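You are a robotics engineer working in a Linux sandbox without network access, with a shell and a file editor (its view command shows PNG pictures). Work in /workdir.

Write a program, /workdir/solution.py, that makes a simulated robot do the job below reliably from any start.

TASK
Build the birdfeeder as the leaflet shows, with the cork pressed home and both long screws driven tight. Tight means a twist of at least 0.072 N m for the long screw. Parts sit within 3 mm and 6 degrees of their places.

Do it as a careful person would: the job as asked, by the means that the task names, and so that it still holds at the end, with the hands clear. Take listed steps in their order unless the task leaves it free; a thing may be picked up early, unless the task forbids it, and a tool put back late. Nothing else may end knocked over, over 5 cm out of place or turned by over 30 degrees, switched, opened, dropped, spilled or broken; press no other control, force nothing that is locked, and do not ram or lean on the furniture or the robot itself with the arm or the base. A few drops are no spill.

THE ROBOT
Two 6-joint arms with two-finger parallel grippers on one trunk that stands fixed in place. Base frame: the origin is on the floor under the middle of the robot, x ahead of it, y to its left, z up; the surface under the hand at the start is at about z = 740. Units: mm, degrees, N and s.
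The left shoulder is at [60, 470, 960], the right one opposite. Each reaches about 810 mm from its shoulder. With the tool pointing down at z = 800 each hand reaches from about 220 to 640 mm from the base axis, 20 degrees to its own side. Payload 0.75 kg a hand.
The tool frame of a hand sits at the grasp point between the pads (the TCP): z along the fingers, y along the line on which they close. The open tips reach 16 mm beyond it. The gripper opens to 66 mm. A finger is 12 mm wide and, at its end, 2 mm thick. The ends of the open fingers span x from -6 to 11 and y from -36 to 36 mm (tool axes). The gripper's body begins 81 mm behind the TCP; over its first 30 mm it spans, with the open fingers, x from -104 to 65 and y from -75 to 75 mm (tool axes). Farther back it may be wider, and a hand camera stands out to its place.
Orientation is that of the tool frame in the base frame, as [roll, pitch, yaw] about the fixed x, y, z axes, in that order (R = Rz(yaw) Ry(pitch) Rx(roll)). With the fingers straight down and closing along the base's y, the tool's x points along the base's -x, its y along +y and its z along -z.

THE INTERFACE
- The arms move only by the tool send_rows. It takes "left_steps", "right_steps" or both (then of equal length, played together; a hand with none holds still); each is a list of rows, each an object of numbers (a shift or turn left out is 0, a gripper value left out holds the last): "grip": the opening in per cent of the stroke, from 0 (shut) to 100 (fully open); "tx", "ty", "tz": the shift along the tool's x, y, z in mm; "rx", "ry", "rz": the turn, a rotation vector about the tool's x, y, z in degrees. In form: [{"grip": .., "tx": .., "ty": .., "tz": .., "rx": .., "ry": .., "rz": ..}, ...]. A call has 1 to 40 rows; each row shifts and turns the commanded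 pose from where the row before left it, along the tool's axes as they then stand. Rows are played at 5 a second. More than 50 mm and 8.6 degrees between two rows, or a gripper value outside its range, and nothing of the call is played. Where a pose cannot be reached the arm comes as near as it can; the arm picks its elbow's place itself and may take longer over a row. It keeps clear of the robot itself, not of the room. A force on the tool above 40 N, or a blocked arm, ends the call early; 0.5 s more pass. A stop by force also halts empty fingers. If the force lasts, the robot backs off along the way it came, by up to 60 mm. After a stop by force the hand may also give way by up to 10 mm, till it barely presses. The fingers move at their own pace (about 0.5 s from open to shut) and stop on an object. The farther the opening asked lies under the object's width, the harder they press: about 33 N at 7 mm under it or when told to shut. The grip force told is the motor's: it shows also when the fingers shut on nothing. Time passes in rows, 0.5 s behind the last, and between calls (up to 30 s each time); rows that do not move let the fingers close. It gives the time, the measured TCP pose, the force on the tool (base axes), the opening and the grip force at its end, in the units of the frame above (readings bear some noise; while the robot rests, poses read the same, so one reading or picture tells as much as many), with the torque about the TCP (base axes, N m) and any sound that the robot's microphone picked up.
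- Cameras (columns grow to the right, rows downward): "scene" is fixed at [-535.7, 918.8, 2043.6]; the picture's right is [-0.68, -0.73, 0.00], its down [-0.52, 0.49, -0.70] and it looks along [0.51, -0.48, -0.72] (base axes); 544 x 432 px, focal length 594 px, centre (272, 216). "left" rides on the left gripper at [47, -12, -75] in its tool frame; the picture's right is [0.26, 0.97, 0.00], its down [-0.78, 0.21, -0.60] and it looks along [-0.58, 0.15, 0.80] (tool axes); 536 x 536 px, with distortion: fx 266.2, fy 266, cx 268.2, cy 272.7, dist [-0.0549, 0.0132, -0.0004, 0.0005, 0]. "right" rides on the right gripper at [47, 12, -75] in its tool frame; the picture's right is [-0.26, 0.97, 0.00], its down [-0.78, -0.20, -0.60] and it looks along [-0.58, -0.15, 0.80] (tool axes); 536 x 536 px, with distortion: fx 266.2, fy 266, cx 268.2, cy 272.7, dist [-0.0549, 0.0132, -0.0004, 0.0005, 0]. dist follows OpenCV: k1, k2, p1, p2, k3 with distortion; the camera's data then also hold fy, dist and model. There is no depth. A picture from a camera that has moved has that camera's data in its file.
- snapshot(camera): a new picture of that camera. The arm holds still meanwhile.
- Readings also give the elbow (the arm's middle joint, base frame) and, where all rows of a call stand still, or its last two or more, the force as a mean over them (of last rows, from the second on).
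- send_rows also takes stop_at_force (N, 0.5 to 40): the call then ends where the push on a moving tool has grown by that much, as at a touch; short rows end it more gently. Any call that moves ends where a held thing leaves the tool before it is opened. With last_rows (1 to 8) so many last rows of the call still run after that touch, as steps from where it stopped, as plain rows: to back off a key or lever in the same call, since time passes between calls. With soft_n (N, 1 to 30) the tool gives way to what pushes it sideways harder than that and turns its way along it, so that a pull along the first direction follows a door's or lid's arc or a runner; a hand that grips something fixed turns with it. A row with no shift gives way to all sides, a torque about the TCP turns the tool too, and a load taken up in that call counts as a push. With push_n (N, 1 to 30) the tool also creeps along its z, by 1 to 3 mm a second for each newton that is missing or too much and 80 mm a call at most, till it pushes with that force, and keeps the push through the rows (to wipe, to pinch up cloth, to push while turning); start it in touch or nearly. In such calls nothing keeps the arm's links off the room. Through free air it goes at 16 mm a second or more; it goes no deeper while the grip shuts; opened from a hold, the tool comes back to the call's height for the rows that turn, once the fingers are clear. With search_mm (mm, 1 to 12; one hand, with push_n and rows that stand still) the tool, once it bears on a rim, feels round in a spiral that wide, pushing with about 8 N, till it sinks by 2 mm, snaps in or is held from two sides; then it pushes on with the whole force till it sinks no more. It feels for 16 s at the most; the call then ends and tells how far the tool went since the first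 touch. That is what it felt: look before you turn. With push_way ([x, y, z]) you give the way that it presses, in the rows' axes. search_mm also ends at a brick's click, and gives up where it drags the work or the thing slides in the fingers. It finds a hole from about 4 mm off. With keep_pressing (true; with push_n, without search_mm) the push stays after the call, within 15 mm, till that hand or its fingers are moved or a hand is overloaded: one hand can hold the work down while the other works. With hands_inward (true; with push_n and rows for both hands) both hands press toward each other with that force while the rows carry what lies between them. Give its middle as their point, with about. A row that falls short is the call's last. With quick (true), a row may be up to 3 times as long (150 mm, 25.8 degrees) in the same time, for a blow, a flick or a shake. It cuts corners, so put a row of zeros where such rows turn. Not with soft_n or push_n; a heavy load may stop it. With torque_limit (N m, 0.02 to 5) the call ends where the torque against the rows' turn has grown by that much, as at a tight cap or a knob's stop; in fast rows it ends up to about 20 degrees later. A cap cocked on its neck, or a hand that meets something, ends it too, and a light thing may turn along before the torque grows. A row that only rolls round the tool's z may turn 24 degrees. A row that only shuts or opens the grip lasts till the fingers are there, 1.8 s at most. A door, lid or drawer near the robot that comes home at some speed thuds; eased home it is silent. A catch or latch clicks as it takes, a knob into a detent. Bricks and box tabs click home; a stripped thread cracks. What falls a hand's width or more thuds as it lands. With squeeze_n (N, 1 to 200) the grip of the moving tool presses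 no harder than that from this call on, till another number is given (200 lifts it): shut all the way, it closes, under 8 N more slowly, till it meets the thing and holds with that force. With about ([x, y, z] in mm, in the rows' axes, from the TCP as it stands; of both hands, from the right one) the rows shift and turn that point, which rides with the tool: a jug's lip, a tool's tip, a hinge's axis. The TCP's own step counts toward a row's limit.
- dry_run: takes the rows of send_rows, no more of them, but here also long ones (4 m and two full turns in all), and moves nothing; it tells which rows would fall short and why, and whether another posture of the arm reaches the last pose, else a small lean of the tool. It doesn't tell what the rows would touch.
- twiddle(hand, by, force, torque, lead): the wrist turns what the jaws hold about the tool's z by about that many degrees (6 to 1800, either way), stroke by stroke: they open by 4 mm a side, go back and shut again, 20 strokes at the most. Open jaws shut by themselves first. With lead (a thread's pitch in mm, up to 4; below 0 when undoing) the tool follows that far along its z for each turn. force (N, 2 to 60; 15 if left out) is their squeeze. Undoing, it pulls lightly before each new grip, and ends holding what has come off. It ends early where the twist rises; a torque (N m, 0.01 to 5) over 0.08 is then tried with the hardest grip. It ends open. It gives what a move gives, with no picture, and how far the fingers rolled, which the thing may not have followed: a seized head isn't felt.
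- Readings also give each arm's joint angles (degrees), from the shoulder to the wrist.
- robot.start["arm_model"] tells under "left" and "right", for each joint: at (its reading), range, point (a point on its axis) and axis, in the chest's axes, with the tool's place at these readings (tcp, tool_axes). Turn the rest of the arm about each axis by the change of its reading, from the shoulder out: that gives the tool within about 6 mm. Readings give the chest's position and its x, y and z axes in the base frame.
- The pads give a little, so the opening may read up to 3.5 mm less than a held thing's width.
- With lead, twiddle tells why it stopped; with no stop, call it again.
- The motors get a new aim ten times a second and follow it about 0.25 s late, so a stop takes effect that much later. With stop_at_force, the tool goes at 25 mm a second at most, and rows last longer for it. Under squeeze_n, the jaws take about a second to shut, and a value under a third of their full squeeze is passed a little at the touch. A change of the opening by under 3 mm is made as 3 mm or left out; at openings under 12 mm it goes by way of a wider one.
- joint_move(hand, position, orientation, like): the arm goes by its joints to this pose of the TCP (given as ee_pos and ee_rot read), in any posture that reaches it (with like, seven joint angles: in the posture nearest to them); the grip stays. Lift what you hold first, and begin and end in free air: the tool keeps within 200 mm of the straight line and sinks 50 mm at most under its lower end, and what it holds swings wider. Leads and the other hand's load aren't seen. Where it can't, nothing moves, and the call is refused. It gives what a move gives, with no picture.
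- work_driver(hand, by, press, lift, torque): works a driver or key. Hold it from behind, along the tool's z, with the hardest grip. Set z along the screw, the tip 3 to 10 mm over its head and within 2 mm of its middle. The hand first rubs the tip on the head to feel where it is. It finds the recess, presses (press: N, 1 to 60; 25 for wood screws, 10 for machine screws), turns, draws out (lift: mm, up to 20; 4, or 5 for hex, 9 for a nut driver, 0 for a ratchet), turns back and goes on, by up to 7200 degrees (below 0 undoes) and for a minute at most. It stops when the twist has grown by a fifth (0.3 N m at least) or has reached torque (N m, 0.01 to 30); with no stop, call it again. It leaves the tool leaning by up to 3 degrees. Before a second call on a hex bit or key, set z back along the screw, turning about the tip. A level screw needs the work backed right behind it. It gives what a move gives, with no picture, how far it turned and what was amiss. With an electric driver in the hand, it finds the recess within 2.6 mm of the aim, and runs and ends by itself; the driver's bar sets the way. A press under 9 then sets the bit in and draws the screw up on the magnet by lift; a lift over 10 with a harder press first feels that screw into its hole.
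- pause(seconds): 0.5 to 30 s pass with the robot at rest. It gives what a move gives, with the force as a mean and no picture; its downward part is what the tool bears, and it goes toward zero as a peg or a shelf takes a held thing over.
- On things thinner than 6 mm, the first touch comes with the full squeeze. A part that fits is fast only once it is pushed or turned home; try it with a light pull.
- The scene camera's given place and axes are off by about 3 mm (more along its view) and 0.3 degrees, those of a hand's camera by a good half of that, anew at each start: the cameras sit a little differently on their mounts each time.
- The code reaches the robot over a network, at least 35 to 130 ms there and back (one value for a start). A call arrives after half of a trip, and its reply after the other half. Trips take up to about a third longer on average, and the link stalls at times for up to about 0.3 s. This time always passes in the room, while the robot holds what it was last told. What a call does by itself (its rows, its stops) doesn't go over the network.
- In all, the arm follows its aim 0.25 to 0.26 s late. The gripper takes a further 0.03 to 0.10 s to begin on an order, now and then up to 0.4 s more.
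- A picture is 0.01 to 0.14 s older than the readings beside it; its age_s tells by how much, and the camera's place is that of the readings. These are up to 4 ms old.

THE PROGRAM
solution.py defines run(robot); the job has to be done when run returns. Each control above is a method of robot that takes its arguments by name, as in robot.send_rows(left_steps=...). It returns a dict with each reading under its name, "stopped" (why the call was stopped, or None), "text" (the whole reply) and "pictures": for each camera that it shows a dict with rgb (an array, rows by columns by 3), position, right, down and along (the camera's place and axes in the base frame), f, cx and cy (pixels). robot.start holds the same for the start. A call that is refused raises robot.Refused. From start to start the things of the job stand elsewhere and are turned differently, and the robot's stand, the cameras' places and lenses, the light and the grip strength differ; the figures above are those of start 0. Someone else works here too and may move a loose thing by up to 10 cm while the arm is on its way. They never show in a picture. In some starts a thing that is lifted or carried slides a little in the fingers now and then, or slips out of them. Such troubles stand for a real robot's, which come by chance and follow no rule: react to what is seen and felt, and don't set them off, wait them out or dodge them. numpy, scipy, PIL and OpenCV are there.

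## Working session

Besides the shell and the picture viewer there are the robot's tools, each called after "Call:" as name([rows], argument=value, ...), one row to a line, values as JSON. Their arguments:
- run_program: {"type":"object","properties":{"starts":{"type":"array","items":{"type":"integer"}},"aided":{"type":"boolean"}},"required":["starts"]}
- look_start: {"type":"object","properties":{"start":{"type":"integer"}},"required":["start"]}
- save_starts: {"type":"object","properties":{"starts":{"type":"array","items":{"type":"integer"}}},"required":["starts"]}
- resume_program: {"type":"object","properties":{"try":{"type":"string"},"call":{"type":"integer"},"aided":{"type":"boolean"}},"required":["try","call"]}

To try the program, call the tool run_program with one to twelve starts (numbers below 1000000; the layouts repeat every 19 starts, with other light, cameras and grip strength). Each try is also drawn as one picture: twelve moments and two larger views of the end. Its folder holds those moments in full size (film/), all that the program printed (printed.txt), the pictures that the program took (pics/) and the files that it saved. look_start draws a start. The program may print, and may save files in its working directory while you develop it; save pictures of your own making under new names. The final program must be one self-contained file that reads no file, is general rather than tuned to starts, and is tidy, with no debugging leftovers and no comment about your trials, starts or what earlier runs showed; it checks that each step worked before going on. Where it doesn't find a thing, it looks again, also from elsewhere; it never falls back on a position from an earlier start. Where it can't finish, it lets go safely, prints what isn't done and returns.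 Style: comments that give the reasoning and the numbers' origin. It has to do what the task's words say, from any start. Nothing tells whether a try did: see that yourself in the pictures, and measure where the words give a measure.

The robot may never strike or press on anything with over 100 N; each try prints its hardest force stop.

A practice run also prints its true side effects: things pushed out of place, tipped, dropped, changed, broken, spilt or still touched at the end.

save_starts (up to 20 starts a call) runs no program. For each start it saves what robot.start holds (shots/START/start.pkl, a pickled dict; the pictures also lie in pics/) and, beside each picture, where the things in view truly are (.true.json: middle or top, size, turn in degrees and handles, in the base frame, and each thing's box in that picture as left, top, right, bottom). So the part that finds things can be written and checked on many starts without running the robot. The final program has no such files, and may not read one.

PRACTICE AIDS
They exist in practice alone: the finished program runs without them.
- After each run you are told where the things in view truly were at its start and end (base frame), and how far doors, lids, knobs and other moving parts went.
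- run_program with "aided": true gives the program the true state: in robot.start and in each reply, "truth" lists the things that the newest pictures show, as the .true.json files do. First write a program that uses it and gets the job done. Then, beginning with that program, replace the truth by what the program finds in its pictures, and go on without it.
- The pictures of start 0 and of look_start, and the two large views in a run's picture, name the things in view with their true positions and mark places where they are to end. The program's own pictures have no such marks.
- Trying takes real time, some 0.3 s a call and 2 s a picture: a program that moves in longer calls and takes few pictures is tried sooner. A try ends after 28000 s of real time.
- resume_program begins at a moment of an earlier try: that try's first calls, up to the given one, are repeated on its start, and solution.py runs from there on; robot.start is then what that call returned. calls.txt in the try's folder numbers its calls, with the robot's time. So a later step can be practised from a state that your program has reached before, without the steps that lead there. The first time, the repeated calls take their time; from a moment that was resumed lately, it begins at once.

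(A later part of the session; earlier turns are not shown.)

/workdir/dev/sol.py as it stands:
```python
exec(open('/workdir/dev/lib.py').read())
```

```bash
cd /workdir && cat src/k_plan.py src/f_hand.py src/g_space.py
```

```text
# ----------------------------------------------------------------------------
# Plans: which hand takes a thing by which grasp, so that it can also put it in its place.
# ----------------------------------------------------------------------------
HOVER = 22.0   # mm over the entry at which a carried part is first measured
LOOK = 55.0    # mm farther back than just clear, from where a thing is first looked at


class Grasp:
    """T: the tool in the thing's frame; the fingers meet it at the point, `beyond` mm behind their ends.
    size: its width there. depth: how far the fingers must draw back to be clear of it. A flat thing
    that is taken askew is held by two edges only: that does for setting it aside, not for seating it."""

    def __init__(self, point, yaw, pitch, roll, size, opening, depth, cost=0.0, beyond=0.0, round_=False):
        self.contact = TIP - beyond * EZ
        self.T = pose(point, facing(yaw, pitch, roll)) @ pose(-self.contact)
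        self.size, self.opening, self.depth = size, opening, depth / math.cos(pitch * DEG)
        self.cost = cost + (pitch / 28) ** 2 + (roll / (16 if round_ else 6)) ** 2
        self.rough = abs(roll) > 6 and not round_

    def holds(self, width):
        """The opening reads up to 3.5 mm less than a held thing's width."""
        return max(self.size - (12 if self.rough else 4.5), 0.6) < width < self.size + 3


@functools.lru_cache(None)
def grasps(kind, odd=0):
    """The usual grasps lie on a grid of hand angles. For tight places there are as many odd ones as asked for,
    drawn from between its lines, with the fingers less wide open. The fingers' ends are 10 mm wide, so a
    pitched hand is raised by 5 mm times the pitch's sine."""
    random = np.random.default_rng(odd)

    def both(*values):
        return sorted({s * value for value in values for s in SIGNS})

    def each(*choices):
        """Lists stand for ranges, tuples for alternatives."""
        if not odd:
            return itertools.product(*choices)
        return zip(*(random.uniform(c[0], c[-1], odd) if isinstance(c, list) else random.choice(c, odd) for c in choices))

    def sin(degrees):
        return abs(math.sin(degrees * DEG))

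    around, spare = both(*range(0, 181, 30)), [0, 6] if odd else [0]
    if kind is BASE:
        return ([Grasp((x, s * 71, 18.5 + 5 * sin(pitch)), yaw, pitch, 0, 8, 22, 18)
                 for x, s, yaw, pitch in each(both(0, 45), SIGNS, (0, 180), both(0, 15, 30))]
                + [Grasp((s * 106, y, 18.5 + 5 * sin(pitch)), yaw, pitch, 0, 8, 22, 18)
                   for y, s, yaw, pitch in each(both(30), SIGNS, (90, 270), both(0, 15, 30))])
    if kind is WEDGE:
        # Rolled by over 12 degrees, the upper finger would meet the slope and ride up on it.
        return [Grasp((x, 0, max(7.3, 2 + (27.5 - less / 2) * sin(roll)) + 5 * sin(pitch)), yaw, pitch, roll, 40, 52 - less, 34,
                      cost=abs(x) / 10)
                for x, yaw, pitch, roll, less in each(both(0, 32), (0, 180), both(0, 10, 20, 30, 40), both(0, 4, 8, 12), spare)]
    if kind is PERCH:
        # The lower finger must stay off the table, which leaves less of it beyond the perch's axis.
        return [Grasp((x, 0, 0), yaw, pitch, roll, 12, opening, 18, cost=max(2 - beyond, 0) ** 2 + abs(x) / 30,
                      beyond=beyond, round_=True)
                for x, yaw, pitch, roll in each(both(75 if odd else 0), (0, 180), both(0, 12, 24), both(0, 8, 16, 24, 32))
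                for opening in [max(24 - abs(roll) / 3.5, 17)]
                for beyond in [min(3.5, 5.3 - (opening / 2 + 1.5) * sin(roll) - 5 * sin(pitch))]]
    if kind is GABLE:
        return [Grasp((0, 0, 76), yaw, pitch, roll, 18, 36 - less, 33)
                for yaw, pitch, roll, less in each((90, 270), both(0, 10, 20, 30), both(0, 5), spare)]
    if kind is PANE:
        return [Grasp((0, 0, 50), yaw, pitch, 0, 3, 20, 27) for yaw, pitch in each((0, 180), both(0, 15, 30))]
    if kind is ROOF:
        return [Grasp((0, 0, 32 + 5 * sin(pitch)), yaw, pitch, roll, 44, 58 - less, 19)
                for yaw, pitch, roll, less in each((0, 180), both(0, 12, 24, 34), both(0, 4), spare)]
    if kind is CORK:
        return [Grasp((0, 0, 13.5 + 5 * sin(pitch)), yaw, pitch, roll, 34, 49 - less, 19)
                for yaw, pitch, roll, less in each(around, both(0, 12, 24, 36), both(10 if odd else 0), spare)]
    if kind is HANGER:
        # By the ring's faces; or by its rim, which lets the hand lean across the hanger as well.
        return ([Grasp((0, 0, 39.5 + 5 * sin(pitch)), yaw, pitch, 0, 4.8, 22, 31)
                 for yaw, pitch in each((0, 180), both(0, 12, 24, 36, 45))]
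                + [Grasp((0, 0, 49.7), yaw, pitch, roll, 25, 40 - less, 28, cost=3, round_=True,
                         beyond=min(7, 9.5 - (21.5 - less / 2) * sin(roll)))
                   for yaw, pitch, roll, less in each((90, 270), both(12, 24, 36, 45), both(20 if odd else 0), spare)])
    if kind is SCREW:
        # From the side, under the head, so that the pads hold the shaft itself; and with the camera on the
        # lower side, since from above a finger hides the shaft.
        return [Grasp((0, 0, 108), yaw, pitch * s, 0, 4, 24, 22, cost=8 * (s < 0) - 2, beyond=7)
                for yaw, pitch, s in each(around, [40, 55], SIGNS)]
    # The driver, by its pads; from right behind, unless only a leaning hand can draw it out.
    return [Grasp((0, 0, 138 + abs(pitch) / 3), yaw, pitch, 0, 42, 64, 90, cost=abs(pitch) / 4)
            for pitch, yaw in each([0] if not odd else both(16), (-90, 90))]


def likenesses(kind):
    """The turns of a thing that make no difference to it."""
    if kind is PERCH:
        return [pose(axes=turn(EZ, yaw) @ turn(EX, roll)) for yaw in (0, 180) for roll in range(-32, 33, 8)]
    return [flat(0, 0, 0, yaw) for yaw in range(0, 360, max(kind.symmetry, 30))]


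# Seats leave half a millimetre of play and the arms scatter by more, so a part goes in as by hand: tilted
# and off to one side, one corner first, which then slides to the seat's wall and leads the rest. The
# arm's springiness keeps the forces at a few newtons.
# For each kind: its long axis, the height below which it is safely in, and its poses over the seat as
# (shift along, shift across at the low end and at the high end, height of each end, roll in degrees).
STROKES = {
    WEDGE: (EX, 3.8, ((3, 2.5, 2.5, 12, 19, 3), (3, 2.5, 2.5, 5.5, 12.5, 3), (-3, 2.5, 2.5, 5.5, 12.5, 3),
                      (-2, 2.5, 2.5, 2, 2, 3), (-1, -3, -3, 2, 2, 3), (0, 0, 0, 0, 0, 0))),
    PERCH: (EX, 5.0, ((3.5, 0, 0, 13, 22, 0), (3.5, 0, 0, 4, 13, 0), (-3.5, 0, 0, 4, 13, 0), (-2, 0, 0, 1, 2, 0),
                      (0, 0, 0, 0, 0, 0))),
    GABLE: (EY, 3.0, ((3, 2.5, 2.5, 12, 19.5, 3), (3, 2.5, 2.5, 6, 13.5, 3), (3, -3, -3, 5.5, 13, 3),
                      (-3, -1, -1, 5, 12.5, 1.5), (-2, 0, 0, 2, 4, 0), (0, 0, 0, -2, -2, 0))),
    # A gable leans outward under a tenth of a newton and falls back by itself. So each end of a pane is
    # lowered clear of its gable, pushed against the face beside the groove, and swept sideways till the
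    # groove falls onto it. The first end pushes its gable 7 mm out of the way to let the second down.
    PANE: (EX, 63.0, ((9, 3.5, 3.5, 78, 92, 0), (9, 3.5, 3.5, 63, 80, 0), (2, 3.5, 3.5, 63, 80, 0), (2, -3.5, 0, 63, 80, 0),
                      (-8, 0, 4, 62, 79, 0), (-8, 0, 4, 60, 62, 0), (-1, 0, 4, 60, 61, 0), (-1, 0, -4, 60, 60, 0),
                      (0, 0, 0, 57, 57, 0))),
}


@functools.lru_cache(None)
def stroke(kind, sign):
    """The part's poses in its seat's frame; the sign tells which end goes first."""
    axis, _, rows = STROKES[kind]
    along, across, length = sign * axis, np.cross(EZ, axis), 2 * kind.shape.half @ axis
    poses = []
    for shift, low_y, high_y, low_z, high_z, roll in rows:
        low, high = across * low_y + EZ * low_z, across * high_y + EZ * high_z
        axes = turn(np.cross(along, high - low), 1 / DEG / length) @ turn(np.cross(across, EZ), roll)
        poses.append(pose(shift * along + (low + high) / 2, axes))
    return poses


class Goal:
    """Where a thing is let go: `short` mm over the pose T, after it has come down by `entry`.
    seat: that place in the base's frame, if it is one of the feeder's. kept: a tool is not let go there."""

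    def __init__(self, T, entry, seat=None, likeness=np.eye(4), short=0.0, cost=0.0, kept=False):
        self.T, self.entry, self.seat, self.likeness, self.short = T, entry, seat, likeness, short
        self.cost, self.kept = cost, kept


def strain(hand, T):
    """A cost for a stretched arm, which sags, and for a wrist near straight or far rolled, which swings."""
    span = np.linalg.norm(T[:3, 3] - WRIST * T[:3, 2] - hand.shoulder)
    q = hand.joints_for(T) if span < REACH + 5 else None
    if q is None:
        return math.inf
    return (max(span - 550, 0) / 30) ** 2 + (max(30 - q[4], 0) / 12) ** 2 + (max(abs(q[3]) - 60, 0) / 30) ** 2


def lift_of(thing):
    """The first move with a thing: up, and outward too if it lies at the stand's edge."""
    return thing.kind.lift * EZ + max(195 - thing.pose()[0, 3], 0) * EX


class Planner:
    """For one hand, in the room as it is; the other arm will make way."""

    def __init__(self, bench, hand, thing):
        self.hand, self.thing, self.memory = hand, thing, {}
        self.before, self.after = bench.space(hand, postures=[]), bench.space(hand, [thing], postures=[])

    def crowding(self, space, legs):
        """legs: (tool pose or None, opening, load)."""
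        cost = 0.0
        for T, width, load in legs:
            q = None if T is None else self.hand.joints_for(T)
            cost += math.inf if q is None else space.crowding(q, width, load)
            if cost == math.inf:
                break
        return cost

    def taking(self, grasp):
        if grasp not in self.memory:
            hand, T = self.hand, self.thing.pose() @ grasp.T
            cost = self.crowding(self.before, [(T, grasp.opening, ())] + [
                (hand.standoff(T, grasp.depth + more), width, ())
                for more, width in ((0, grasp.opening), (LOOK / 2, (grasp.opening + OPENING) / 2), (LOOK, OPENING))])
            if cost < math.inf:
                lifted = shifted(T, lift_of(self.thing))
                cost += self.crowding(self.after, [(lifted, grasp.size, ())]) + max(strain(hand, lifted) - strain(hand, T), 0)
            self.memory[grasp] = cost
        return self.memory[grasp]

    def candidates(self, odd, limit):
        """(Cost, grasp) for the grasps within reach; of the odd ones only the 25 that take the thing best."""
        costs = [(grasp.cost + strain(self.hand, self.thing.pose() @ grasp.T), grasp) for grasp in grasps(self.thing.kind, odd)]
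        costs = sorted((option for option in costs if option[0] < limit), key=lambda option: option[0])
        if not odd:
            return costs
        kept = []
        for cost, grasp in costs:
            if cost < limit and cost + self.taking(grasp) < limit:
                kept = sorted(kept + [(cost, grasp)], key=lambda option: option[0] + self.taking(option[1]))[:25]
                limit = kept[-1][0] + self.taking(kept[-1][1]) if len(kept) == 25 else limit
        return kept

    def placing(self, grasp, held, goal):
        T = shifted(goal.T @ held, goal.short * EZ)
        key = (np.rint(T[:3] * (20, 20, 20, 1)) + 0.0).tobytes()
        if key not in self.memory:
            opening, load = min(grasp.opening, grasp.size + 10), [(self.thing.shape, inv(held))]
            legs = [(T, opening, ()), (shifted(goal.T @ held, (goal.entry + HOVER) * EZ), grasp.size, load)]
            if not goal.kept:
                legs.append((self.hand.standoff(T, grasp.depth + 10), opening, ()))
            self.memory[key] = self.crowding(self.after, legs)
            if goal.seat is not None and self.thing.kind in STROKES:
                start, tool = goal.T @ inv(goal.likeness), goal.likeness @ held
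                self.memory[key] += min(max(strain(self.hand, start @ move @ tool) for move in stroke(self.thing.kind, sign))
                                        for sign in SIGNS) / 2
        return self.memory[key]


def plan(bench, thing, goals, limit):
    """The hand, grasp and goal of least cost, or None. A thing that is held already keeps its grasp. The
    odd grasps come in where the usual ones cost over 10, and ten times as many where none takes the thing."""
    holder = thing.parent if thing.parent in bench.hands else None
    planners, best = [Planner(bench, hand, thing) for hand in ([holder] if holder else bench.hands)], None
    for odd in (0, 2000, 20000):
        options = []
        for planner in planners:
            hand = planner.hand
            for cost, grasp in [(0, hand.grasp)] if holder else planner.candidates(odd, limit):
                held = inv(thing.T) if holder else grasp.T
                for goal in goals:
                    if goal.seat is None or not grasp.rough:
                        hover = shifted(goal.T @ held, (goal.entry + HOVER) * EZ)
                        swing = angle_between(hover[:3, 0], (thing.pose() @ held)[:3, 0]) / 400
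                        options.append((cost + goal.cost + strain(hand, hover) + swing, planner, grasp, held, goal))
        for cost, planner, grasp, held, goal in sorted(options, key=lambda option: option[0]):
            if cost >= limit:
                break
            cost += 0 if holder else planner.taking(grasp)
            if cost < limit:
                cost += planner.placing(grasp, held, goal)
            if cost < limit:
                best, limit = (planner.hand, grasp, goal), cost
        if holder or limit <= 10 or odd and options:
            break
    if best: note('plan', thing.kind.name, best[0].name, 'cost', float(limit), 'grasp', tw(inv(DOWN_T) @ best[1].T)[3:], 'odd' * (best[1] not in grasps(thing.kind, 0)), 'goal', best[2].T[:3, 3], yaw_of(best[2].T), best[2].short)  # DEV
    return best


def watch_points(bench, watcher, thing, T, anchor, postures=None):
    """(The doubt in mm that it leaves, joint angles), best first, for each place from which a hand's camera
    shows a thing at the pose T against the anchor that it goes into. If the other hand holds the thing,
    that one will take up the postures, and its own picture counts too."""
    hand = bench.other(watcher)
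    space = bench.space(watcher, postures=postures)
    tool = T @ inv(thing.T) if postures else hand.pose()
    others = [(t.shape, t.pose()) for t in bench.things
              if t is not thing and t is not anchor and np.linalg.norm((t.pose() - T)[:2, 3]) < 280]
    subjects = [(thing.shape, T), (anchor.shape, anchor.pose())]
    # What counts is the end that goes in. But of a screw in its hole only the head shows, at a known height.
    sunk = thing.kind is SCREW and not postures
    corners = apply(T, thing.shape.corners)
    heights = corners[:, 2] * (-1 if sunk else 1)
< truncated lines 258-269 >
...ights(0.4)[:, None] * edges.J) * (4 * 0.4 * edges.share.sum() > FEWEST)
            doubt = doubt + adjoint(at) @ np.linalg.inv(weight) @ adjoint(at).T
        return np.linalg.inv(doubt)

    own = information(Viewpoint(hand, postures[0], hand.width), []) if postures else 0
    point, camera = Viewpoint(watcher, watcher.q, OPENING), watcher.camera_on_hand()
    # The picture is freest some 12 degrees above its middle.
    sight = camera[:3, :3] @ (0, -math.sin(12 * DEG), math.cos(12 * DEG))
    candidates = [watcher.q] + [
        watcher.joints_for(pose(foot.mean(0) + 10 * EZ, facing(yaw, pitch)) @ pose(-distance * sight - camera[:3, 3]), margin=8)
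        for yaw, pitch, distance in itertools.product(range(0, 360, 30), (15, 33, 50), (145, 175) if sunk else (180, 250, 320))]
    rated = []
    for point.q in candidates:
        if point.q is not None and point.q[4] > 15 and space.room(point.q, OPENING, enough=30) >= (30 if postures else BERTH):
            doubt = moves @ np.linalg.inv(own + information(point, [(hand.gripper(), tool)])) @ moves.T
            effort = 1 + np.abs(point.q - watcher.q).max() / 1000 + 0.15 * (point.q is not watcher.q)
            rated.append(((math.sqrt(np.trace(doubt)) + 0.15) * effort, point.q))
    note('watch', watcher.name, len(rated), np.sort([r[0] for r in rated])[:3])  # DEV
    return sorted(rated, key=lambda rating: rating[0])


# ----------------------------------------------------------------------------
# Driving an arm.
# ----------------------------------------------------------------------------
class Trouble(Exception):
    """A step did not work out; it may be tried again."""


DOWN = np.diag([-1.0, 1, -1])
FAST, STEADY, SLOW = 34.0, 12.0, 3.0  # mm a row


def facing(yaw, pitch=0.0, roll=0.0):
    """Tool axes: fingers down, camera looking along the yaw; the pitch swings the fingers that way."""
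    return turn(EZ, yaw) @ turn(EY, -pitch) @ turn(EX, roll) @ DOWN


def size_of(step):
    """A step's length in mm, where the 8.6 degrees allowed to a row count as its 50 mm."""
    twist = to_twist(step)
    return max(np.linalg.norm(twist[:3]), np.linalg.norm(twist[3:]) / DEG * 50 / 8.6)


class Hand(Arm):
    """Each joint is a spring with friction. It trails its aim by a sag, in proportion to gravity's
    torque, and by a band in the direction of travel. Both are added to the aims beforehand; the
    figures are from slow moves to and fro. A millimetre of scatter on each axis remains. A third of it
    belongs to the posture: that share of each free move's error goes into the trim."""
    SAG = np.array([0, 0.16, 0.17, 0.8, 0.31, 0])           # degrees per N m
    BAND = np.array([0.28, 0.12, 0.43, 0.12, 0.11, 0.32])   # degrees; the shoulder's grows with its load

    def __init__(self, bench, name):
        super().__init__(bench.belief, name, bench.robot.start)
        self.bench, self.grasp = bench, None
        self.aim, self.trim = None, np.zeros(3)              # the commanded pose, while it is known
        self.played = 0                                      # rows since it was last told outright

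    def lag(self, q, way):
        T, points, axes = self.links(q)
        weights = [((points[1] + points[2]) / 2, 0.8, 2), ((points[2] + points[3]) / 2, 0.6, 3), (apply(T, (0, 0, -120)), 0.9, 6)]
        if self.held:
            weights.append((apply(T @ self.held.T, self.held.shape.middle), self.held.kind.mass, 6))
        torque = np.zeros(6)
        for at, mass, joints in weights:
            arm = at - points[:joints]
            torque[:joints] += 9.81e-3 * mass * (axes[:joints, 1] * arm[:, 0] - axes[:joints, 0] * arm[:, 1])
        return (self.BAND + np.r_[0, 0.09 * abs(torque[1]), np.zeros(4)]) * way - self.SAG * torque

    def aim_for(self, q, way=0):
        return shifted(self.links(q + self.lag(q, way))[0], self.trim)

    def play_of(self, deviations):
        """The covariance of the held thing's pose, if it shifts and turns between the pads by these deviations."""
        return scatter_about(inv(self.held.T) @ pose(self.grasp.contact), deviations)

    def grip_of(self, width):
        return float(np.clip(width / OPENING * 100, 0, 100))

    def send(self, rows, **options):
        """Where the robot stops, cuts a row short or presses by itself, its commanded pose is no longer known."""
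        aim, self.aim, self.played = self.aim, None, self.played + len(rows)
        reply = self.bench.call('send_rows', **{self.name + '_steps': rows}, **options)
        if not (options or reply['stopped'] or 'out of reach' in reply['text']):
            self.aim = aim
        return reply

    def resume(self):
        """Makes the commanded pose known: rows only tell changes, a joint move tells the pose itself."""
        aim = self.aim_for(self.q)
        try:
            self.bench.call('joint_move', hand=self.name, position=aim[:3, 3].tolist(), like=np.insert(self.q, 2, 0).tolist(),
                            orientation=Rotation.from_matrix(aim[:3, :3]).as_euler('xyz', degrees=True).tolist())
            self.aim, self.played = aim, 0
        except Trouble:
            note('resume refused')  # DEV
            self.aim, self.played = aim if self.aim is None else self.aim, math.inf

    def play(self, aims, width=None):
        """Sends the commanded poses as rows. A stop, by force or because a held thing is lost, is trouble."""
        if self.aim is None:
            self.resume()
        rows = []
        for aim in aims:
            for left in range(math.ceil(size_of(inv(self.aim) @ aim) / 48 + 1e-9), 0, -1):
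                twist = to_twist(inv(self.aim) @ aim) / left
                rows.append(dict(zip(('tx', 'ty', 'tz', 'rx', 'ry', 'rz'), np.r_[twist[:3], twist[3:] / DEG].tolist())))
                self.aim = self.aim @ from_twist(twist)
        if width is not None:
            rows[0]['grip'] = self.grip_of(width)
        for first in range(0, len(rows), 40):
            reply = self.send(rows[first:first + 40])
            if reply['stopped']:
                raise Trouble(f"the {self.name} arm was stopped: {reply['stopped']}")

    def run(self, rows, width=None, touch=False):
        """Plays joint angles, a row each. The last row takes the band away again, or the joints would creep on.
        Over hundreds of rows the robot's sum of them drifts from ours, so in free air it is set right now and then."""
        if self.played > 150 and not touch:
            self.resume()
        self.trim = self.trim * math.exp(-np.linalg.norm(rows[-1] - self.q) / 30)
        way, aims = np.zeros(6), []
        for before, q in zip([self.q, *rows], rows):
            way = np.clip(way + (q - before) / 0.08, -1, 1)
            aims.append(self.aim_for(q, way))
        self.play(aims + [aims[-1]] * 2 + [self.aim_for(rows[-1])], width)
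        if not touch:
            self.trim = self.trim + np.clip((self.links(rows[-1])[0] - self.links(self.q)[0])[:3, 3], -3, 3) / 3

    def follow(self, path, speed, width=None, touch=False):
        """Runs along joint waypoints, easing in and out."""
        path = np.vstack([self.q, path])
        poses = [self.links(q)[0] for q in path]
        steps = [max(size_of(inv(a) @ b), 5 * np.abs(dq).max()) for a, b, dq in zip(poses, poses[1:], np.diff(path, axis=0))]
        length = np.r_[0, np.cumsum(steps)]
        t = np.linspace(0, 1, 3 + math.ceil(1.5 * length[-1] / speed))[1:]
        self.run(np.stack([np.interp(length[-1] * t * t * (3 - 2 * t), length, joint) for joint in path.T], 1), width, touch)

    def trace(self, poses):
        """Goes slowly from pose to pose, with a row's rest at each so that no corner is cut."""
        rows = [self.q]
        for start, goal in zip([self.pose(), *poses], poses):
            count = 2 if np.linalg.norm((goal - start)[:2, 3]) < 3 else 3
            twist = to_twist(inv(start) @ goal)
            rows += [self.joints_for(start @ from_twist(twist * min(k / count, 1)), 1.0) for k in range(1, count + 2)]
        if any(q is None for q in rows):
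            raise Trouble(f'the {self.name} arm cannot reach')
        self.run(rows[1:], touch=True)

    def straight(self, start, goal, margin=1.0):
        """Joint waypoints along a straight line of the true tool, or None."""
        twist = to_twist(inv(start) @ goal)
        count = 1 + int(size_of(from_twist(twist)) / 12)
        path = [self.joints_for(start @ from_twist(twist * (k + 1) / count), margin) for k in range(count)]
        return None if any(q is None for q in path) else path

    def standoff(self, T, by):
        """The pose drawn back along the fingers and, where that is out of reach, toward the camera's side."""
        poses = (T @ pose((aside, 0, -by)) for aside in (0, 10, 20, 40, 70) if aside < by)
        return next((back for back in poses if self.joints_for(back) is not None), None)

    def go(self, goal, speed=STEADY, width=None, touch=False):
        path = None if goal is None else self.straight(self.pose(), goal)
        if path is None:
            raise Trouble(f'the {self.name} arm cannot reach')
        self.follow(path, speed, width, touch)

    def firm_way(self, point=TIP):
        """The way to aim so that the springy joints press the point straight down; both in the tool's axes."""
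        T, points, axes = self.links(self.q)
        moves = np.cross(axes, apply(T, point) - points)
        return T[:3, :3].T @ unit(-(self.SAG * moves[:, 2]) @ moves)

    def withdraw(self, by):
        """A shift in the tool's axes, after a call that has moved the commanded pose by itself."""
        self.aim = None
        self.send([dict(zip(('tx', 'ty', 'tz'), (by / 3).tolist()))] * 3)

    def open_to(self, width):
        reply = self.send([{'grip': self.grip_of(width)}])
        return reply[self.name + '_grip_width']


# ----------------------------------------------------------------------------
# Room to move.
# ----------------------------------------------------------------------------
LINK = 42.0      # an arm's half thickness
BERTH = 22.0     # kept on journeys: the tool trails its aim and cuts corners by some 10 mm


class Space:
    """What one hand has to keep clear of: the table, the stand, solids as (shape, pose), and the other
    arm in some postures. A load is a (shape, pose in the hand)."""

    def __init__(self, hand, solids, other=None, postures=(), furniture=True):
        self.hand, self.solids, self.furniture = hand, list(solids), furniture
        self.bones = np.vstack([other.bones(q) for q in postures]) if postures else np.zeros((0, 3))
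        for q in postures:
            self.solids += [(shape, other.pose(q) @ T) for shape, T in [(other.gripper(OPENING), np.eye(4))] + other.load()]
        self.middles = np.array([apply(T, shape.middle) for shape, T in self.solids]).reshape(-1, 3)
        self.radii = np.array([shape.radius for shape, _ in self.solids])

    def gaps(self, q, width, load=(), enough=BERTH):
        """The room to each obstacle, up to enough."""
        hand = self.hand
        T, gripper, bones = hand.pose(q), hand.gripper(width), hand.bones(q)
        if self.furniture:
            # The robot keeps its commanded pose off the stand by itself, and then stops short.
            yield gap(STAND, np.eye(4), gripper, hand.aim_for(q), enough + 4.5) - 4.5
        for shape, at in [(gripper, T)] + [(shape, T @ held) for shape, held in load]:
            if self.furniture:
                yield apply(at, shape.corners)[:, 2].min() - TABLE
                yield gap(STAND, np.eye(4), shape, at, enough) + 4
            for k in np.flatnonzero(np.linalg.norm(self.middles - apply(at, shape.middle), axis=1)
                                    < self.radii + shape.radius + enough):
                yield gap(shape, at, *self.solids[k], enough)
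            if len(self.bones):
                yield shape.distance(apply(inv(at), self.bones)).min() - LINK
        apart = np.linalg.norm(self.middles[:, None] - bones, axis=2).min(1, initial=np.inf)
        for k in np.flatnonzero(apart < self.radii + LINK + enough):
            shape, at = self.solids[k]
            yield shape.distance(apply(inv(at), bones)).min() - LINK
        yield np.linalg.norm(self.bones[:, None] - bones, axis=2).min(initial=np.inf) - 2 * LINK

    def room(self, q, width, load=(), enough=BERTH):
        return min(enough, *self.gaps(q, width, load, enough))

    def crowding(self, q, width, load=(), least=0.5):
        """A cost for every obstacle within 12 mm; infinite where one is closer than `least`."""
        cost = 0.0
        for room in self.gaps(q, width, load, 12.0):
            if room < least:
                return math.inf
            cost += (max(12 - room, 0) / 8) ** 3
        return cost

    def raised(self, q, by):
        """The joints with the tool shifted, and drawn toward the shoulder where it is then out of reach."""
        T = shifted(self.hand.links(q)[0], by)
        wrist = T[:3, 3] - WRIST * T[:3, 2] - self.hand.shoulder
        beyond = np.linalg.norm(wrist[:2]) - math.sqrt(max((REACH - 20) ** 2 - wrist[2] ** 2, 0))
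        q_up = self.hand.solve(shifted(T, -max(beyond, 0) * unit(wrist * (1, 1, 0))))
        return np.clip(q + wrap(q_up - q), LOWEST + 5, HIGHEST - 5)

    def route(self, start, goal, width, load=(), tries=60, berth=BERTH):
        """Joint waypoints by way of a point over either end, with the corners cut: as low as gives the full
        berth, which grows from what there is at the ends. Then by points drawn at random; None if all fail."""
        ends = [self.room(q, width, load) - 1.5 for q in (start, goal)]
        random = np.random.default_rng(0)
        rises = [(a * EZ, b * EZ) for a, b in ((0, 0), (40, 40), (90, 40), (40, 90), (100, 100), (170, 40), (40, 170),
                                               (170, 170), (250, 100), (100, 250), (260, 260))]
        rises += [random.uniform((-1, -1, 0.3), (1, 1, 1.6), (2, 3)) * random.uniform(30, 200, (2, 1)) for _ in range(tries)]
        for first, second in rises:
            corners = np.array([start, self.raised(start, first), self.raised(goal, second), goal])
            path = np.vstack([np.linspace(a, b, 1 + int(np.abs(b - a).max() / 2), endpoint=False)
                              for a, b in zip(corners, corners[1:])] + [goal])
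            for _ in range(8):
                path[1:-1] = (path[:-2] + path[1:-1] + path[2:]) / 3
            poses = [self.hand.links(q)[0] for q in path]
            length = np.r_[0, np.cumsum([size_of(inv(a) @ b) for a, b in zip(poses, poses[1:])])]
            need = np.minimum(berth - 0.1, np.minimum(ends[0] + np.maximum(length - 20, 0) / 6,
                                                      ends[1] + np.maximum(length[-1] - length - 20, 0) / 6))
            if all(room >= need[k] for k in random.permutation(len(path)) for room in self.gaps(path[k], width, load)):
                return path[1:]
        return None
```

```bash
cd /workdir && cat src/d_arm.py src/h_bench.py
```

```text
# ----------------------------------------------------------------------------
# Belief: one Kalman filter over the arms' hidden errors and the poses of all things.
# ----------------------------------------------------------------------------
class Belief:
    """Each member owns a block of the state and has locate(): its pose in the room, and how a change
    of the state twists that pose (in the room's axes)."""
    SIZE = 204  # two arms of 30 numbers, and up to 24 things of 6

    def __init__(self):
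        self.P = np.zeros((self.SIZE, self.SIZE))
        self.members, self.used = [], 0

    def enter(self, member, deviations):
        member.block = slice(self.used, self.used + len(deviations))
        self.used += len(deviations)
        self.members.append(member)
        self.reset(member.block, deviations)

    def reset(self, block, deviations):
        self.P[block, :] = self.P[:, block] = 0
        self.loosen(block, deviations)

    def loosen(self, block, deviations):
        self.P[block, block] += np.diag(np.square(deviations)) if np.ndim(deviations) == 1 else deviations

    def state(self):
        return self.P.copy(), [member.estimate() for member in self.members]

    def restore(self, state):
        self.P = state[0].copy()
        for member, estimate in zip(self.members, state[1]):
            member.estimate(estimate)

    def relative(self, a, b):
        """b's pose in a's frame (the room's if a is None), and how the state twists it in b's own axes."""
        T, J = b.locate()
        Ta, Ja = a.locate() if a else (np.eye(4), 0)
        return inv(Ta) @ T, adjoint(inv(T)) @ (J - Ja)

    def doubt(self, a, b):
        G = self.relative(a, b)[1]
        return G @ self.P @ G.T

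    def learn(self, a, b, T, weight, pull=0.0):
        """Takes in that b's pose in a's frame is T, twisted by what solves weight @ twist = pull."""
        total = np.zeros(self.SIZE)
        for _ in range(3):
            now, G = self.relative(a, b)
            PG = self.P @ G.T
            gain = PG @ np.linalg.inv(np.eye(6) + weight @ G @ PG)
            step = gain @ (pull + weight @ (to_twist(inv(now) @ T) + G @ total)) - total
            total += step
            for member in self.members:
                member.nudge(step[member.block])
            if np.abs((G @ step)[3:]).max() < 0.3 * DEG:
                break
        self.P -= gain @ weight @ PG.T
        self.P = (self.P + self.P.T) / 2


class Thing:
    """Its pose is kept in its parent's frame: the room (None), a hand, or the thing that it sits in."""

    def __init__(self, belief, kind, T, deviations, parent=None):
        self.belief, self.kind, self.shape, self.T, self.parent = belief, kind, kind.shape, T, parent
        self.seat = None     # its place in the base's frame, once it sits there
        self.home = None     # the rack or block that it was taken from, and its pose in that
        self.lost = False
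        belief.enter(self, deviations)

    def nudge(self, step):
        if step.any():
            self.T = self.T @ from_twist(step)

    def estimate(self, T=None):
        self.T = self.T if T is None else T
        return self.T

    def carriers(self):
        """Itself, and all that it rests in."""
        return [self] + (self.parent.carriers() if isinstance(self.parent, Thing) else [self.parent])

    def missing(self):
        return any(isinstance(carrier, Thing) and carrier.lost for carrier in self.carriers())

    def pose(self):
        return self.parent.pose() @ self.T if self.parent else self.T

    def locate(self):
        T, J = self.parent.locate() if self.parent else (np.eye(4), np.zeros((6, Belief.SIZE)))
        T = T @ self.T
        J[:, self.block] += adjoint(T)
        return T, J

    def pass_to(self, parent, deviations):
        """Changes the parent and keeps the pose, which the change disturbs by about the deviations."""
        self.T, G = self.belief.relative(parent, self)
        P = self.belief.P
        P[self.block, :] = G @ P
        P[:, self.block] = P @ G.T
        self.parent = parent
        self.belief.loosen(self.block, deviations)

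    def put(self, parent, T, deviations):
        self.parent, self.T = parent, T
        self.belief.reset(self.block, deviations)


# ----------------------------------------------------------------------------
# The arms. Link lengths and joint ranges are those of robot.start["arm_model"].
# ----------------------------------------------------------------------------
UPPER_ARM, FOREARM, WRIST = np.array([60.0, 0, 300]), 300.0, 199.8
LOWEST, HIGHEST = np.array([-175, -104, 2, -175, 8, -175]), np.array([175, 70, 178, 175, 126, 175])
REACH = 604.0  # of the wrist from the shoulder, with the arm all but stretched
TIP = np.array([3.5, 0, 16])  # the middle of the fingers' ends
OPENING = 66.0

# The gripper in the tool frame, from the task's figures and from its outline in the hand cameras.
# A finger's y counts outward from its pad.
FINGER = ([(x, y, 16) for x in (-1.2, 8.7) for y in (0, 1.5)] + [(-23, 5.5, -53), (-23, 27, -53), (20, 5, -37), (20, 22, -37)],
          [(x, y, z) for x, z in ((19, -42), (26, -45), (28, -52), (20, -75), (-30, -75), (-30, -64), (-23, -53))
           for y in (6.5, 26.5)])
GRIPPER_BODY = [box(-38, 28, -76, 76, -108, -75, False), box(-40, 30, -25, 25, -170, -108, False),
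                box(-120, -40, -26, 26, -146, -89, False)]

# The stand's table-like top as the robot keeps clear of it, some 5 mm larger than it is, and each arm's turret on it.
STAND = Shape([box(-100, 175, -700, 700, 770, 837, False)] + [drum(95, 2, 837, 1000, (60, s * 470)) for s in SIGNS])


def rotation_y(a):
    c, s = math.cos(a), math.sin(a)
    return np.array([[c, 0, s], [0, 1, 0], [-s, 0, c]])


def rotation_z(a):
    c, s = math.cos(a), math.sin(a)
    return np.array([[c, -s, 0], [s, c, 0], [0, 0, 1]])


class Arm:
    """q holds the six joint angles as they are read. The true arm differs by `error`: an offset and a
    scale error at each joint, a twist of the arm on its stand, one of the camera on the hand, and a
    small twist of the hand that changes with the posture and stands for everything else."""
    WANDER = spread(0.3, 0.04)
    DEVIATIONS = np.r_[0.7, 0.7, 0.7, 2.5, 2.5, 2.5, [0.12] * 6, spread(4, 0.2), spread(1.5, 0.2), WANDER]

    def __init__(self, belief, name, start):
        self.belief, self.name, self.side = belief, name, 1 if name == 'left' else -1
        self.shoulder = np.array([60.0, 470.0 * self.side, 960.0])
        self.error = np.zeros(30)
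        belief.enter(self, self.DEVIATIONS)
        self.held, self.shapes = None, {}
        self.q = self.solve(self.reading(start))
        self.width = start[name + '_grip_width']
        self.mount = inv(self.reading(start)) @ given_pose(start['pictures'][name])
        self.lens = Lens(start['pictures'][name])
        self.clarity = 1.0   # how clearly its camera shows edges, against a sharp one

    def reading(self, reply):
        axes = Rotation.from_euler('xyz', reply[self.name + '_ee_rot'], degrees=True).as_matrix()
        return pose(reply[self.name + '_ee_pos'], axes)

    def links(self, q):
        """The ideal arm: its tool pose, and a point and the axis of each joint."""
        a = np.asarray(q) * DEG
        turret = rotation_z(-self.side * a[0])
        fore = turret @ rotation_y(a[1] + a[2])
        rolled = fore @ rotation_z(-self.side * a[3])
        hand = rolled @ rotation_y(a[4]) @ rotation_z(-self.side * a[5])
        elbow = self.shoulder + turret @ rotation_y(a[1]) @ UPPER_ARM
        wrist = elbow + FOREARM * fore[:, 2]
        points = np.array([self.shoulder, self.shoulder, elbow, wrist, wrist, wrist])
        axes = np.array([-self.side * EZ, turret[:, 1], turret[:, 1], -self.side * fore[:, 2], rolled[:, 1],
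                         -self.side * hand[:, 2]])
        return pose(wrist + WRIST * hand[:, 2], hand), points, axes

    def solve(self, T, reach=None):
        """The ideal arm's joint angles, elbow up; None where the wrist is beyond the reach, if one is given."""
        x, y, z = T[:3, 3] - WRIST * T[:3, 2] - self.shoulder
        span, upper = math.sqrt(x * x + y * y + z * z), math.hypot(60, 300)
        if reach and not 120 < span < reach:
            return None
        azimuth, slope = math.atan2(y, x), math.atan2(math.hypot(x, y), z)
        lower = slope - math.acos(min(1, (upper ** 2 + span ** 2 - FOREARM ** 2) / (2 * upper * span))) - math.atan2(60, 300)
        fore = slope + math.acos(min(1, (FOREARM ** 2 + span ** 2 - upper ** 2) / (2 * FOREARM * span)))
        R = (rotation_z(azimuth) @ rotation_y(fore)).T @ T[:3, :3]
        return np.array([-self.side * azimuth, lower, fore - lower, -self.side * math.atan2(R[1, 2], R[0, 2]),
                         math.acos(np.clip(R[2, 2], -1, 1)), -self.side * math.atan2(R[2, 1], -R[2, 0])]) / DEG

    def footing(self):
        return pose(self.shoulder) @ from_twist(self.error[12:18]) @ pose(-self.shoulder)

    def bent(self, q):
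        return q + self.error[:6] + self.error[6:12] * q / 100

    def pose(self, q=None):
        """Where the tool truly is."""
        return self.footing() @ self.links(self.bent(self.q if q is None else q))[0] @ from_twist(self.error[24:])

    def joints_for(self, T, margin=3.0):
        """The readings at which the tool truly is at T, or None. The margin is in degrees from the joints' ends;
        each also keeps the wrist 3 mm from the stretch, where the elbow swings far for every millimetre."""
        q = self.solve(inv(self.footing()) @ T @ inv(from_twist(self.error[24:])), REACH - 3 * min(margin, 4))
        if q is None:
            return None
        q = (q - self.error[:6]) / (1 + self.error[6:12] / 100)
        return q if (q > LOWEST + margin).all() and (q < HIGHEST - margin).all() and abs(q[3]) < 120 else None

    def locate(self, q=None):
        q = self.q if q is None else q
        _, points, axes = self.links(self.bent(q))
        T, footing = self.pose(q), self.footing()
        joints = adjoint(footing) @ np.c_[np.cross(points, axes), axes].T * DEG
        J = np.zeros((6, Belief.SIZE))
        J[:, self.block] = np.c_[joints, joints * q / 100, adjoint(footing @ pose(self.shoulder)), np.zeros((6, 6)), adjoint(T)]
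        return T, J

    def camera_on_hand(self):
        return self.mount @ from_twist(self.error[18:24])

    def nudge(self, step):
        self.error += step

    def estimate(self, error=None):
        self.error = self.error if error is None else error.copy()
        return self.error.copy()

    def moved_to(self, q):
        """What was learnt of the posture's own error fades over some 40 degrees of joint travel."""
        keep = math.exp(-np.linalg.norm(q - self.q) / 40)
        block = slice(self.block.stop - 6, self.block.stop)
        self.error[24:] *= keep
        self.belief.P[block, :] *= keep
        self.belief.P[:, block] *= keep
        self.belief.loosen(block, self.WANDER * math.sqrt(1 - keep ** 2))
        self.q = q

    def fingers(self, width):
        return [np.array(points) * (1, s, 1) + (0, s * width / 2, 0) for s in SIGNS for points in FINGER]

    def gripper(self, width=None):
        width = int(round(self.width if width is None else width))
        if width not in self.shapes:
            camera = box(28, 65, -12 * self.side - 14, -12 * self.side + 14, -98, -67, False)
            self.shapes[width] = Shape([Hull(points) for points in self.fingers(width)] + GRIPPER_BODY + [camera])
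        return self.shapes[width]

    def load(self):
        return [(self.held.shape, self.held.T)] if self.held else []

    def bones(self, q):
        """Points along the upper arm, forearm and wrist; the links are some 40 mm thick around them."""
        T, points, _ = self.links(self.bent(q))
        return np.vstack([np.linspace(points[1], points[2], 6)[2:], np.linspace(points[2], points[3], 11)[1:],
                          apply(T, (0, 0, -165))])


# ----------------------------------------------------------------------------
# The bench: both hands and all things found so far.
# ----------------------------------------------------------------------------
# Till the table has been searched, everything up to the height of a standing driver counts as taken,
# and so does the far side, where the leaflet leans.
UNSEEN = [(Shape([box(150, 900, -700, 700, TABLE, TABLE + 230, False)], step=50), np.eye(4)),
          (Shape([box(650, 900, -700, 700, TABLE, TABLE + 270, False)], step=50), np.eye(4))]
FEWEST = 20.0   # pixels of edge; fewer tell nothing


class Bench:
    def __init__(self, robot):
        self.robot, self.belief, self.things, self.unseen = robot, Belief(), [], UNSEEN
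        self.left, self.right = self.hands = Hand(self, 'left'), Hand(self, 'right')

    def call(self, control, **arguments):
        try:
            reply = getattr(self.robot, control)(**arguments)
        except self.robot.Refused as refusal:
            raise Trouble(f'{control} was refused: {refusal}') from None
        if reply.get('heard'): note('heard', reply['heard'])  # DEV
        for hand in self.hands:
            if hand.name + '_ee_pos' in reply:
                hand.moved_to(hand.solve(hand.reading(reply)))
                hand.width = reply[hand.name + '_grip_width']
        return reply

    def other(self, hand):
        return self.right if hand is self.left else self.left

    def of(self, kind):
        return [thing for thing in self.things if thing.kind is kind]

    def solids(self, without=()):
        """The things that are in no hand, but for those named and what rests in them."""
        return self.unseen + [(thing.shape, thing.pose()) for thing in self.things
                              if not thing.missing() and not {*thing.carriers()} & {*without, *self.hands}]

    def space(self, hand, without=(), postures=None):
        """The other arm counts where it stands, unless other postures, or none, are given."""
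        other = self.other(hand)
        return Space(hand, self.solids(without), other, [other.q] if postures is None else postures)

    def make_way(self, hand, postures):
        """Parks the other arm if it is near any of the postures."""
        other = self.other(hand)
        space = Space(hand, [], other, [other.q], furniture=False)
        if any(space.room(q, OPENING, hand.load(), 30) < 30 for q in postures if q is not None):
            self.park(other)

    def travel(self, hand, goal, width=None, may_park=True):
        """Takes the hand to the joint angles; the other arm makes way if it has to. Out of a narrow place
        it goes slowly, and then needs less of a berth."""
        if goal is None:
            raise Trouble(f'the {hand.name} arm cannot reach')
        widest, speed = max(hand.width, width or 0), FAST if hand.held is None else 0.75 * FAST
        for berth in (BERTH, BERTH, 12, 7, 3):
            path = self.space(hand).route(hand.q, goal, widest, hand.load(), berth=berth)
            if path is not None:
                note('berth', berth) if berth < BERTH else 0  # DEV
                return hand.follow(path, speed * (berth / BERTH) ** 0.7, width)
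            if may_park:
                self.park(self.other(hand))
        raise Trouble(f'no free way for the {hand.name} arm')

    def visit(self, hand, postures):
        """Takes the empty hand to the first of the postures that has a free way; tells whether one had."""
        for q in postures:
            if q is hand.q:
                return True
            path = self.space(hand).route(hand.q, q, OPENING, tries=10)
            if path is not None:
                hand.follow(path, FAST, OPENING)
                return True
        return False

    def park(self, hand):
        """Takes the hand to its own side, high up."""
        goal = hand.joints_for(pose((290, 470 * hand.side, 1070), facing(0)))
        if np.abs(goal - hand.q).max() > 5:
            self.travel(hand, goal, may_park=False)

    def snap(self, hand):
        picture = self.call('snapshot', camera=hand.name)['pictures'][hand.name]
        hand.moved_to(hand.solve(given_pose(picture) @ inv(hand.mount)))
        return View(hand, picture, hand.q, hand.width)

    def add(self, kind, T, deviations, parent=None):
        self.things.append(Thing(self.belief, kind, T, deviations, parent))
        return self.things[-1]

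    def screens(self, point, thing=None):
        """What may hide the thing from a viewpoint: the other things and the other gripper, in the camera's frame."""
        other, back = self.other(point.arm), inv(point.pose())
        solids = [(t.shape, t.pose()) for t in self.things if t is not thing and not t.missing()] + [(other.gripper(), other.pose())]
        return [(shape, back @ T) for shape, T in solids]

    def match(self, view, thing, guess=None):
        """The thing's fit in the view; None if it does not show there. Low views show fewer of its edges
        than those from above, by which it was found."""
        expected, doubt = self.belief.relative(view, thing)[0], self.belief.doubt(view, thing)
        match = view.match(thing.shape, expected, doubt, self.screens(view, thing), guess, 8 if guess is None else 12)
        return match if match and match.support >= min(thing.kind.least, 0.32) and match.length >= FEWEST else None

    def absorb(self, views, thing, guess=None):
        """Learns from each view in turn; tells how many pixels of edge then fit in all."""
        matches = []
        for view in views:
            matches.append(self.match(view, thing, guess))
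            if matches[-1]:
                self.belief.learn(view, thing, matches[-1].T, matches[-1].weight, matches[-1].pull)
        matches[:-1] = [match and self.match(view, thing) for view, match in zip(views, matches[:-1])]
        return sum(match.length for match in matches if match)

    def slide(self, views, thing):
        """Long edges go on fitting where a thing has been slid along them. So shifts along its axes are tried, up
        to the 10 cm that someone may move it: edges that show count for a shift, those that are due against it.
        Tells whether one was clearly better, and then has the thing there."""
        sights = [(view, self.belief.relative(view, thing)[0], self.screens(view, thing)) for view in views]

        def merit(shift):
            total = 0.0
            for view, T, screens in sights:
                rows = view.visible(thing.shape, T @ pose(shift), screens, stride=2)
                if len(rows):
                    edges = Edges(view.lens, rows, T @ pose(shift), 2 * thing.shape.step)
                    total += 4 * (view.nearest(edges, 1.5)[1] - 0.7 * thing.kind.least * view.arm.clarity) @ edges.share
            return total

        shifts = [by * axis for axis in (EX, EY)[:1 if thing.kind is PERCH else 2] for by in range(-102, 103, 4) if abs(by) > 4]
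        here, (best, k) = merit(np.zeros(3)), max((merit(shift), k) for k, shift in enumerate(shifts))
        note('  slide', thing.kind.name, int(here), int(best), shifts[k][:2])  # DEV
        if best < here + 0.05 * abs(here) + 5:
            return False
        thing.T = thing.T @ pose(shifts[k])
        self.belief.loosen(thing.block, np.r_[3 * np.abs(unit(shifts[k])), 0, 0, 0])
        return True

    def measure(self, views, thing, upset=None):
        """Learns from the views; tells whether they show the thing. upset: the covariance of a disturbance
        that it may have had, which is believed only if it brings clearly more edges to fit."""
        before = self.belief.state()
        was = [self.belief.relative(view, thing)[0] for view in views]  # DEV
        length = self.absorb(views, thing)
        # The larger a thing, the more of its edges may fit somewhere by chance.
        chance = 2 * math.sqrt(thing.shape.half[:2].prod()) / 3
        needed = max(1.12 * length + 15 if thing.seat is None else 1.2 * length + 15 + chance, FEWEST + chance)
        best = self.belief.state()
        steady = length  # DEV
        for first in range(0 if upset is None else len(views)):
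            self.belief.restore(before)
            self.belief.loosen(thing.block, upset)
            moved = self.absorb(views[first:] + views[:first], thing)
            if moved > needed:
                length, needed, best = moved, moved, self.belief.state()
        self.belief.restore(best)
        note('  see', ''.join(view.arm.name[0] for view in views), thing.kind.name, 'MOVED %d >' % steady if steady != length else '', int(length), tw(inv(was[0]) @ self.belief.relative(views[0], thing)[0]))  # DEV
        for k, view in enumerate(views): record(len(views) - 1 - k, thing.kind.name, was[k], self.belief.relative(view, thing)[0])  # DEV
        return length > 0
```

```bash
cd /workdir && ls runs | tail -25 && ls -t tmp | head -20 && cat dev/harness.py && cat tmp/stub.py && cat runs/033*/printed.txt | tail -60
```

```text
029_start66
029_start69
029_start71
029_start72
029_start74
029_start76
029_start78
029_start79
029_start80
030_start81
030_start82
030_start83
030_start84
030_start85
030_start86
030_start87
030_start88
030_start95
030_start97
030_start99
031_start85
032_start66
033_start85
034_start85
035_start66
pt_b.txt
plan16.txt
pt_a.txt
plan8.txt
plan15.txt
plan7.txt
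plan6.txt
plan14.txt
plan5.txt
plan3.txt
plan13.txt
plan11.txt
plan2.txt
plan10.txt
plan1.txt
plan17.txt
plan12.txt
plan9.txt
plan4.txt
plan0.txt
"dev only: runs the job with logging and checkpoints; tmp/resume.txt names a checkpoint to go on from"
import sys, os, pickle, time, traceback, json
sys.path.insert(0,'/workdir/dev')
import sol, wrap as W
import numpy as np
def consts():
    C={}
    for n,v in vars(sol).items():
        if isinstance(v,sol.Kind): C[n]=v; C[n+'.shape']=v.shape
    return C
class Pk(pickle.Pickler):
    def __init__(s,f,robot): super().__init__(f); s.ids={id(v):n for n,v in consts().items()}; s.ids[id(robot)]='robot'
    def persistent_id(s,o): return s.ids.get(id(o))
class Un(pickle.Unpickler):
    def __init__(s,f,robot): super().__init__(f); s.C=dict(consts(),robot=robot)
    def persistent_load(s,n): return s.C[n]
def save(job,what):
    r=job.bench.robot; sol.note('=====',what); views=job.survey.views; job.survey.views=[]
    shapes=[h.shapes for h in job.bench.hands]
    for h in job.bench.hands: h.shapes={}
    with open(f'ck{r.n}.pk','wb') as f: Pk(f,r).dump(job)
    for h,s in zip(job.bench.hands,shapes): h.shapes=s
    job.survey.views=views
    stop=cfg().get('stop'); ctypes.CDLL('libc.so.6').malloc_trim(0)
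    if open('notes.txt').read().count('TROUBLE')>=cfg().get('troubles',99): raise Stop
    if stop and stop in what: raise Stop
class Stop(BaseException): pass
def cfg():
    try: return json.load(open('/workdir/tmp/cfg.json'))
    except Exception: return {}
def restore(path,robot):
    with open(path,'rb') as f: job=Un(f,robot).load()
    for h in job.bench.hands: h.__dict__.setdefault('played',0); h.__dict__.setdefault('clarity',1.0)
    job.survey.__dict__.setdefault('misses',[])
    return job
import fcntl, ctypes
_find=sol.Survey.find
def find(s,*a,**k):
    with open('/workdir/tmp/lock%d'%(os.getpid()%2),'w') as f:
        try: return _find(s,*a,**k)
        finally: ctypes.CDLL('libc.so.6').malloc_trim(0)
sol.Survey.find=find
def run(robot,main=None):
    robot=W.Log(robot); sol.CLOCK[0]=robot; sol.NOTEF[0]=open('notes.txt','w'); sol.CHECK[0]=save; sol.FITF[0]=open('fits.pk','wb'); t0=time.time(); c0=time.process_time()
    ck=cfg().get('resume')
    if ck and robot.start['t']>0:
        def when(c):
            n=c.split('ck')[-1][:-3]
            return next(float(l.split()[1]) for l in open('/workdir/runs/'+c.split('/')[0]+'/notes.txt') if l.split()[0]==n)
        ck=min(ck,key=lambda c:abs(when(c)-robot.start['t'])) if isinstance(ck,list) else ck; print('resumed',ck)
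        job=restore('/workdir/runs/'+ck,robot); robot.n=int(ck.split('ck')[-1][:-3])
        if 'stage' in cfg(): job.stage=cfg()['stage']
        exec(cfg().get('patch',''),vars(sol),{'job':job})
    else: job=sol.Job(robot)
    try: (main or (lambda j: j.run() if hasattr(j,'run') else j.build()))(job)
    except Stop: print('stopped by cfg')
    except Exception: print(traceback.format_exc()[-900:])
    print('calls',robot.n,'sim %.0f real %.0f cpu %.0f'%(robot.last['t'],time.time()-t0,time.process_time()-c0),'MB',__import__('resource').getrusage(0).ru_maxrss//1024)
import sys
sys.path.insert(0,'/workdir/dev')
from harness import run
resumed 030_start85/ck166.pk
left hand would fall short: row 3 (row 3: the arm would meet the robot's body; short by 55.0 mm and 0.0 degrees; no clear posture reaches the last pose from here) left hand would fall short: row 3 (row 3: the arm would meet the robot's body; short by 24.0 mm and 0.0 degrees; no clear posture reaches the last pose from here)
calls 429 sim 395 real 28 cpu 0 MB 95
```

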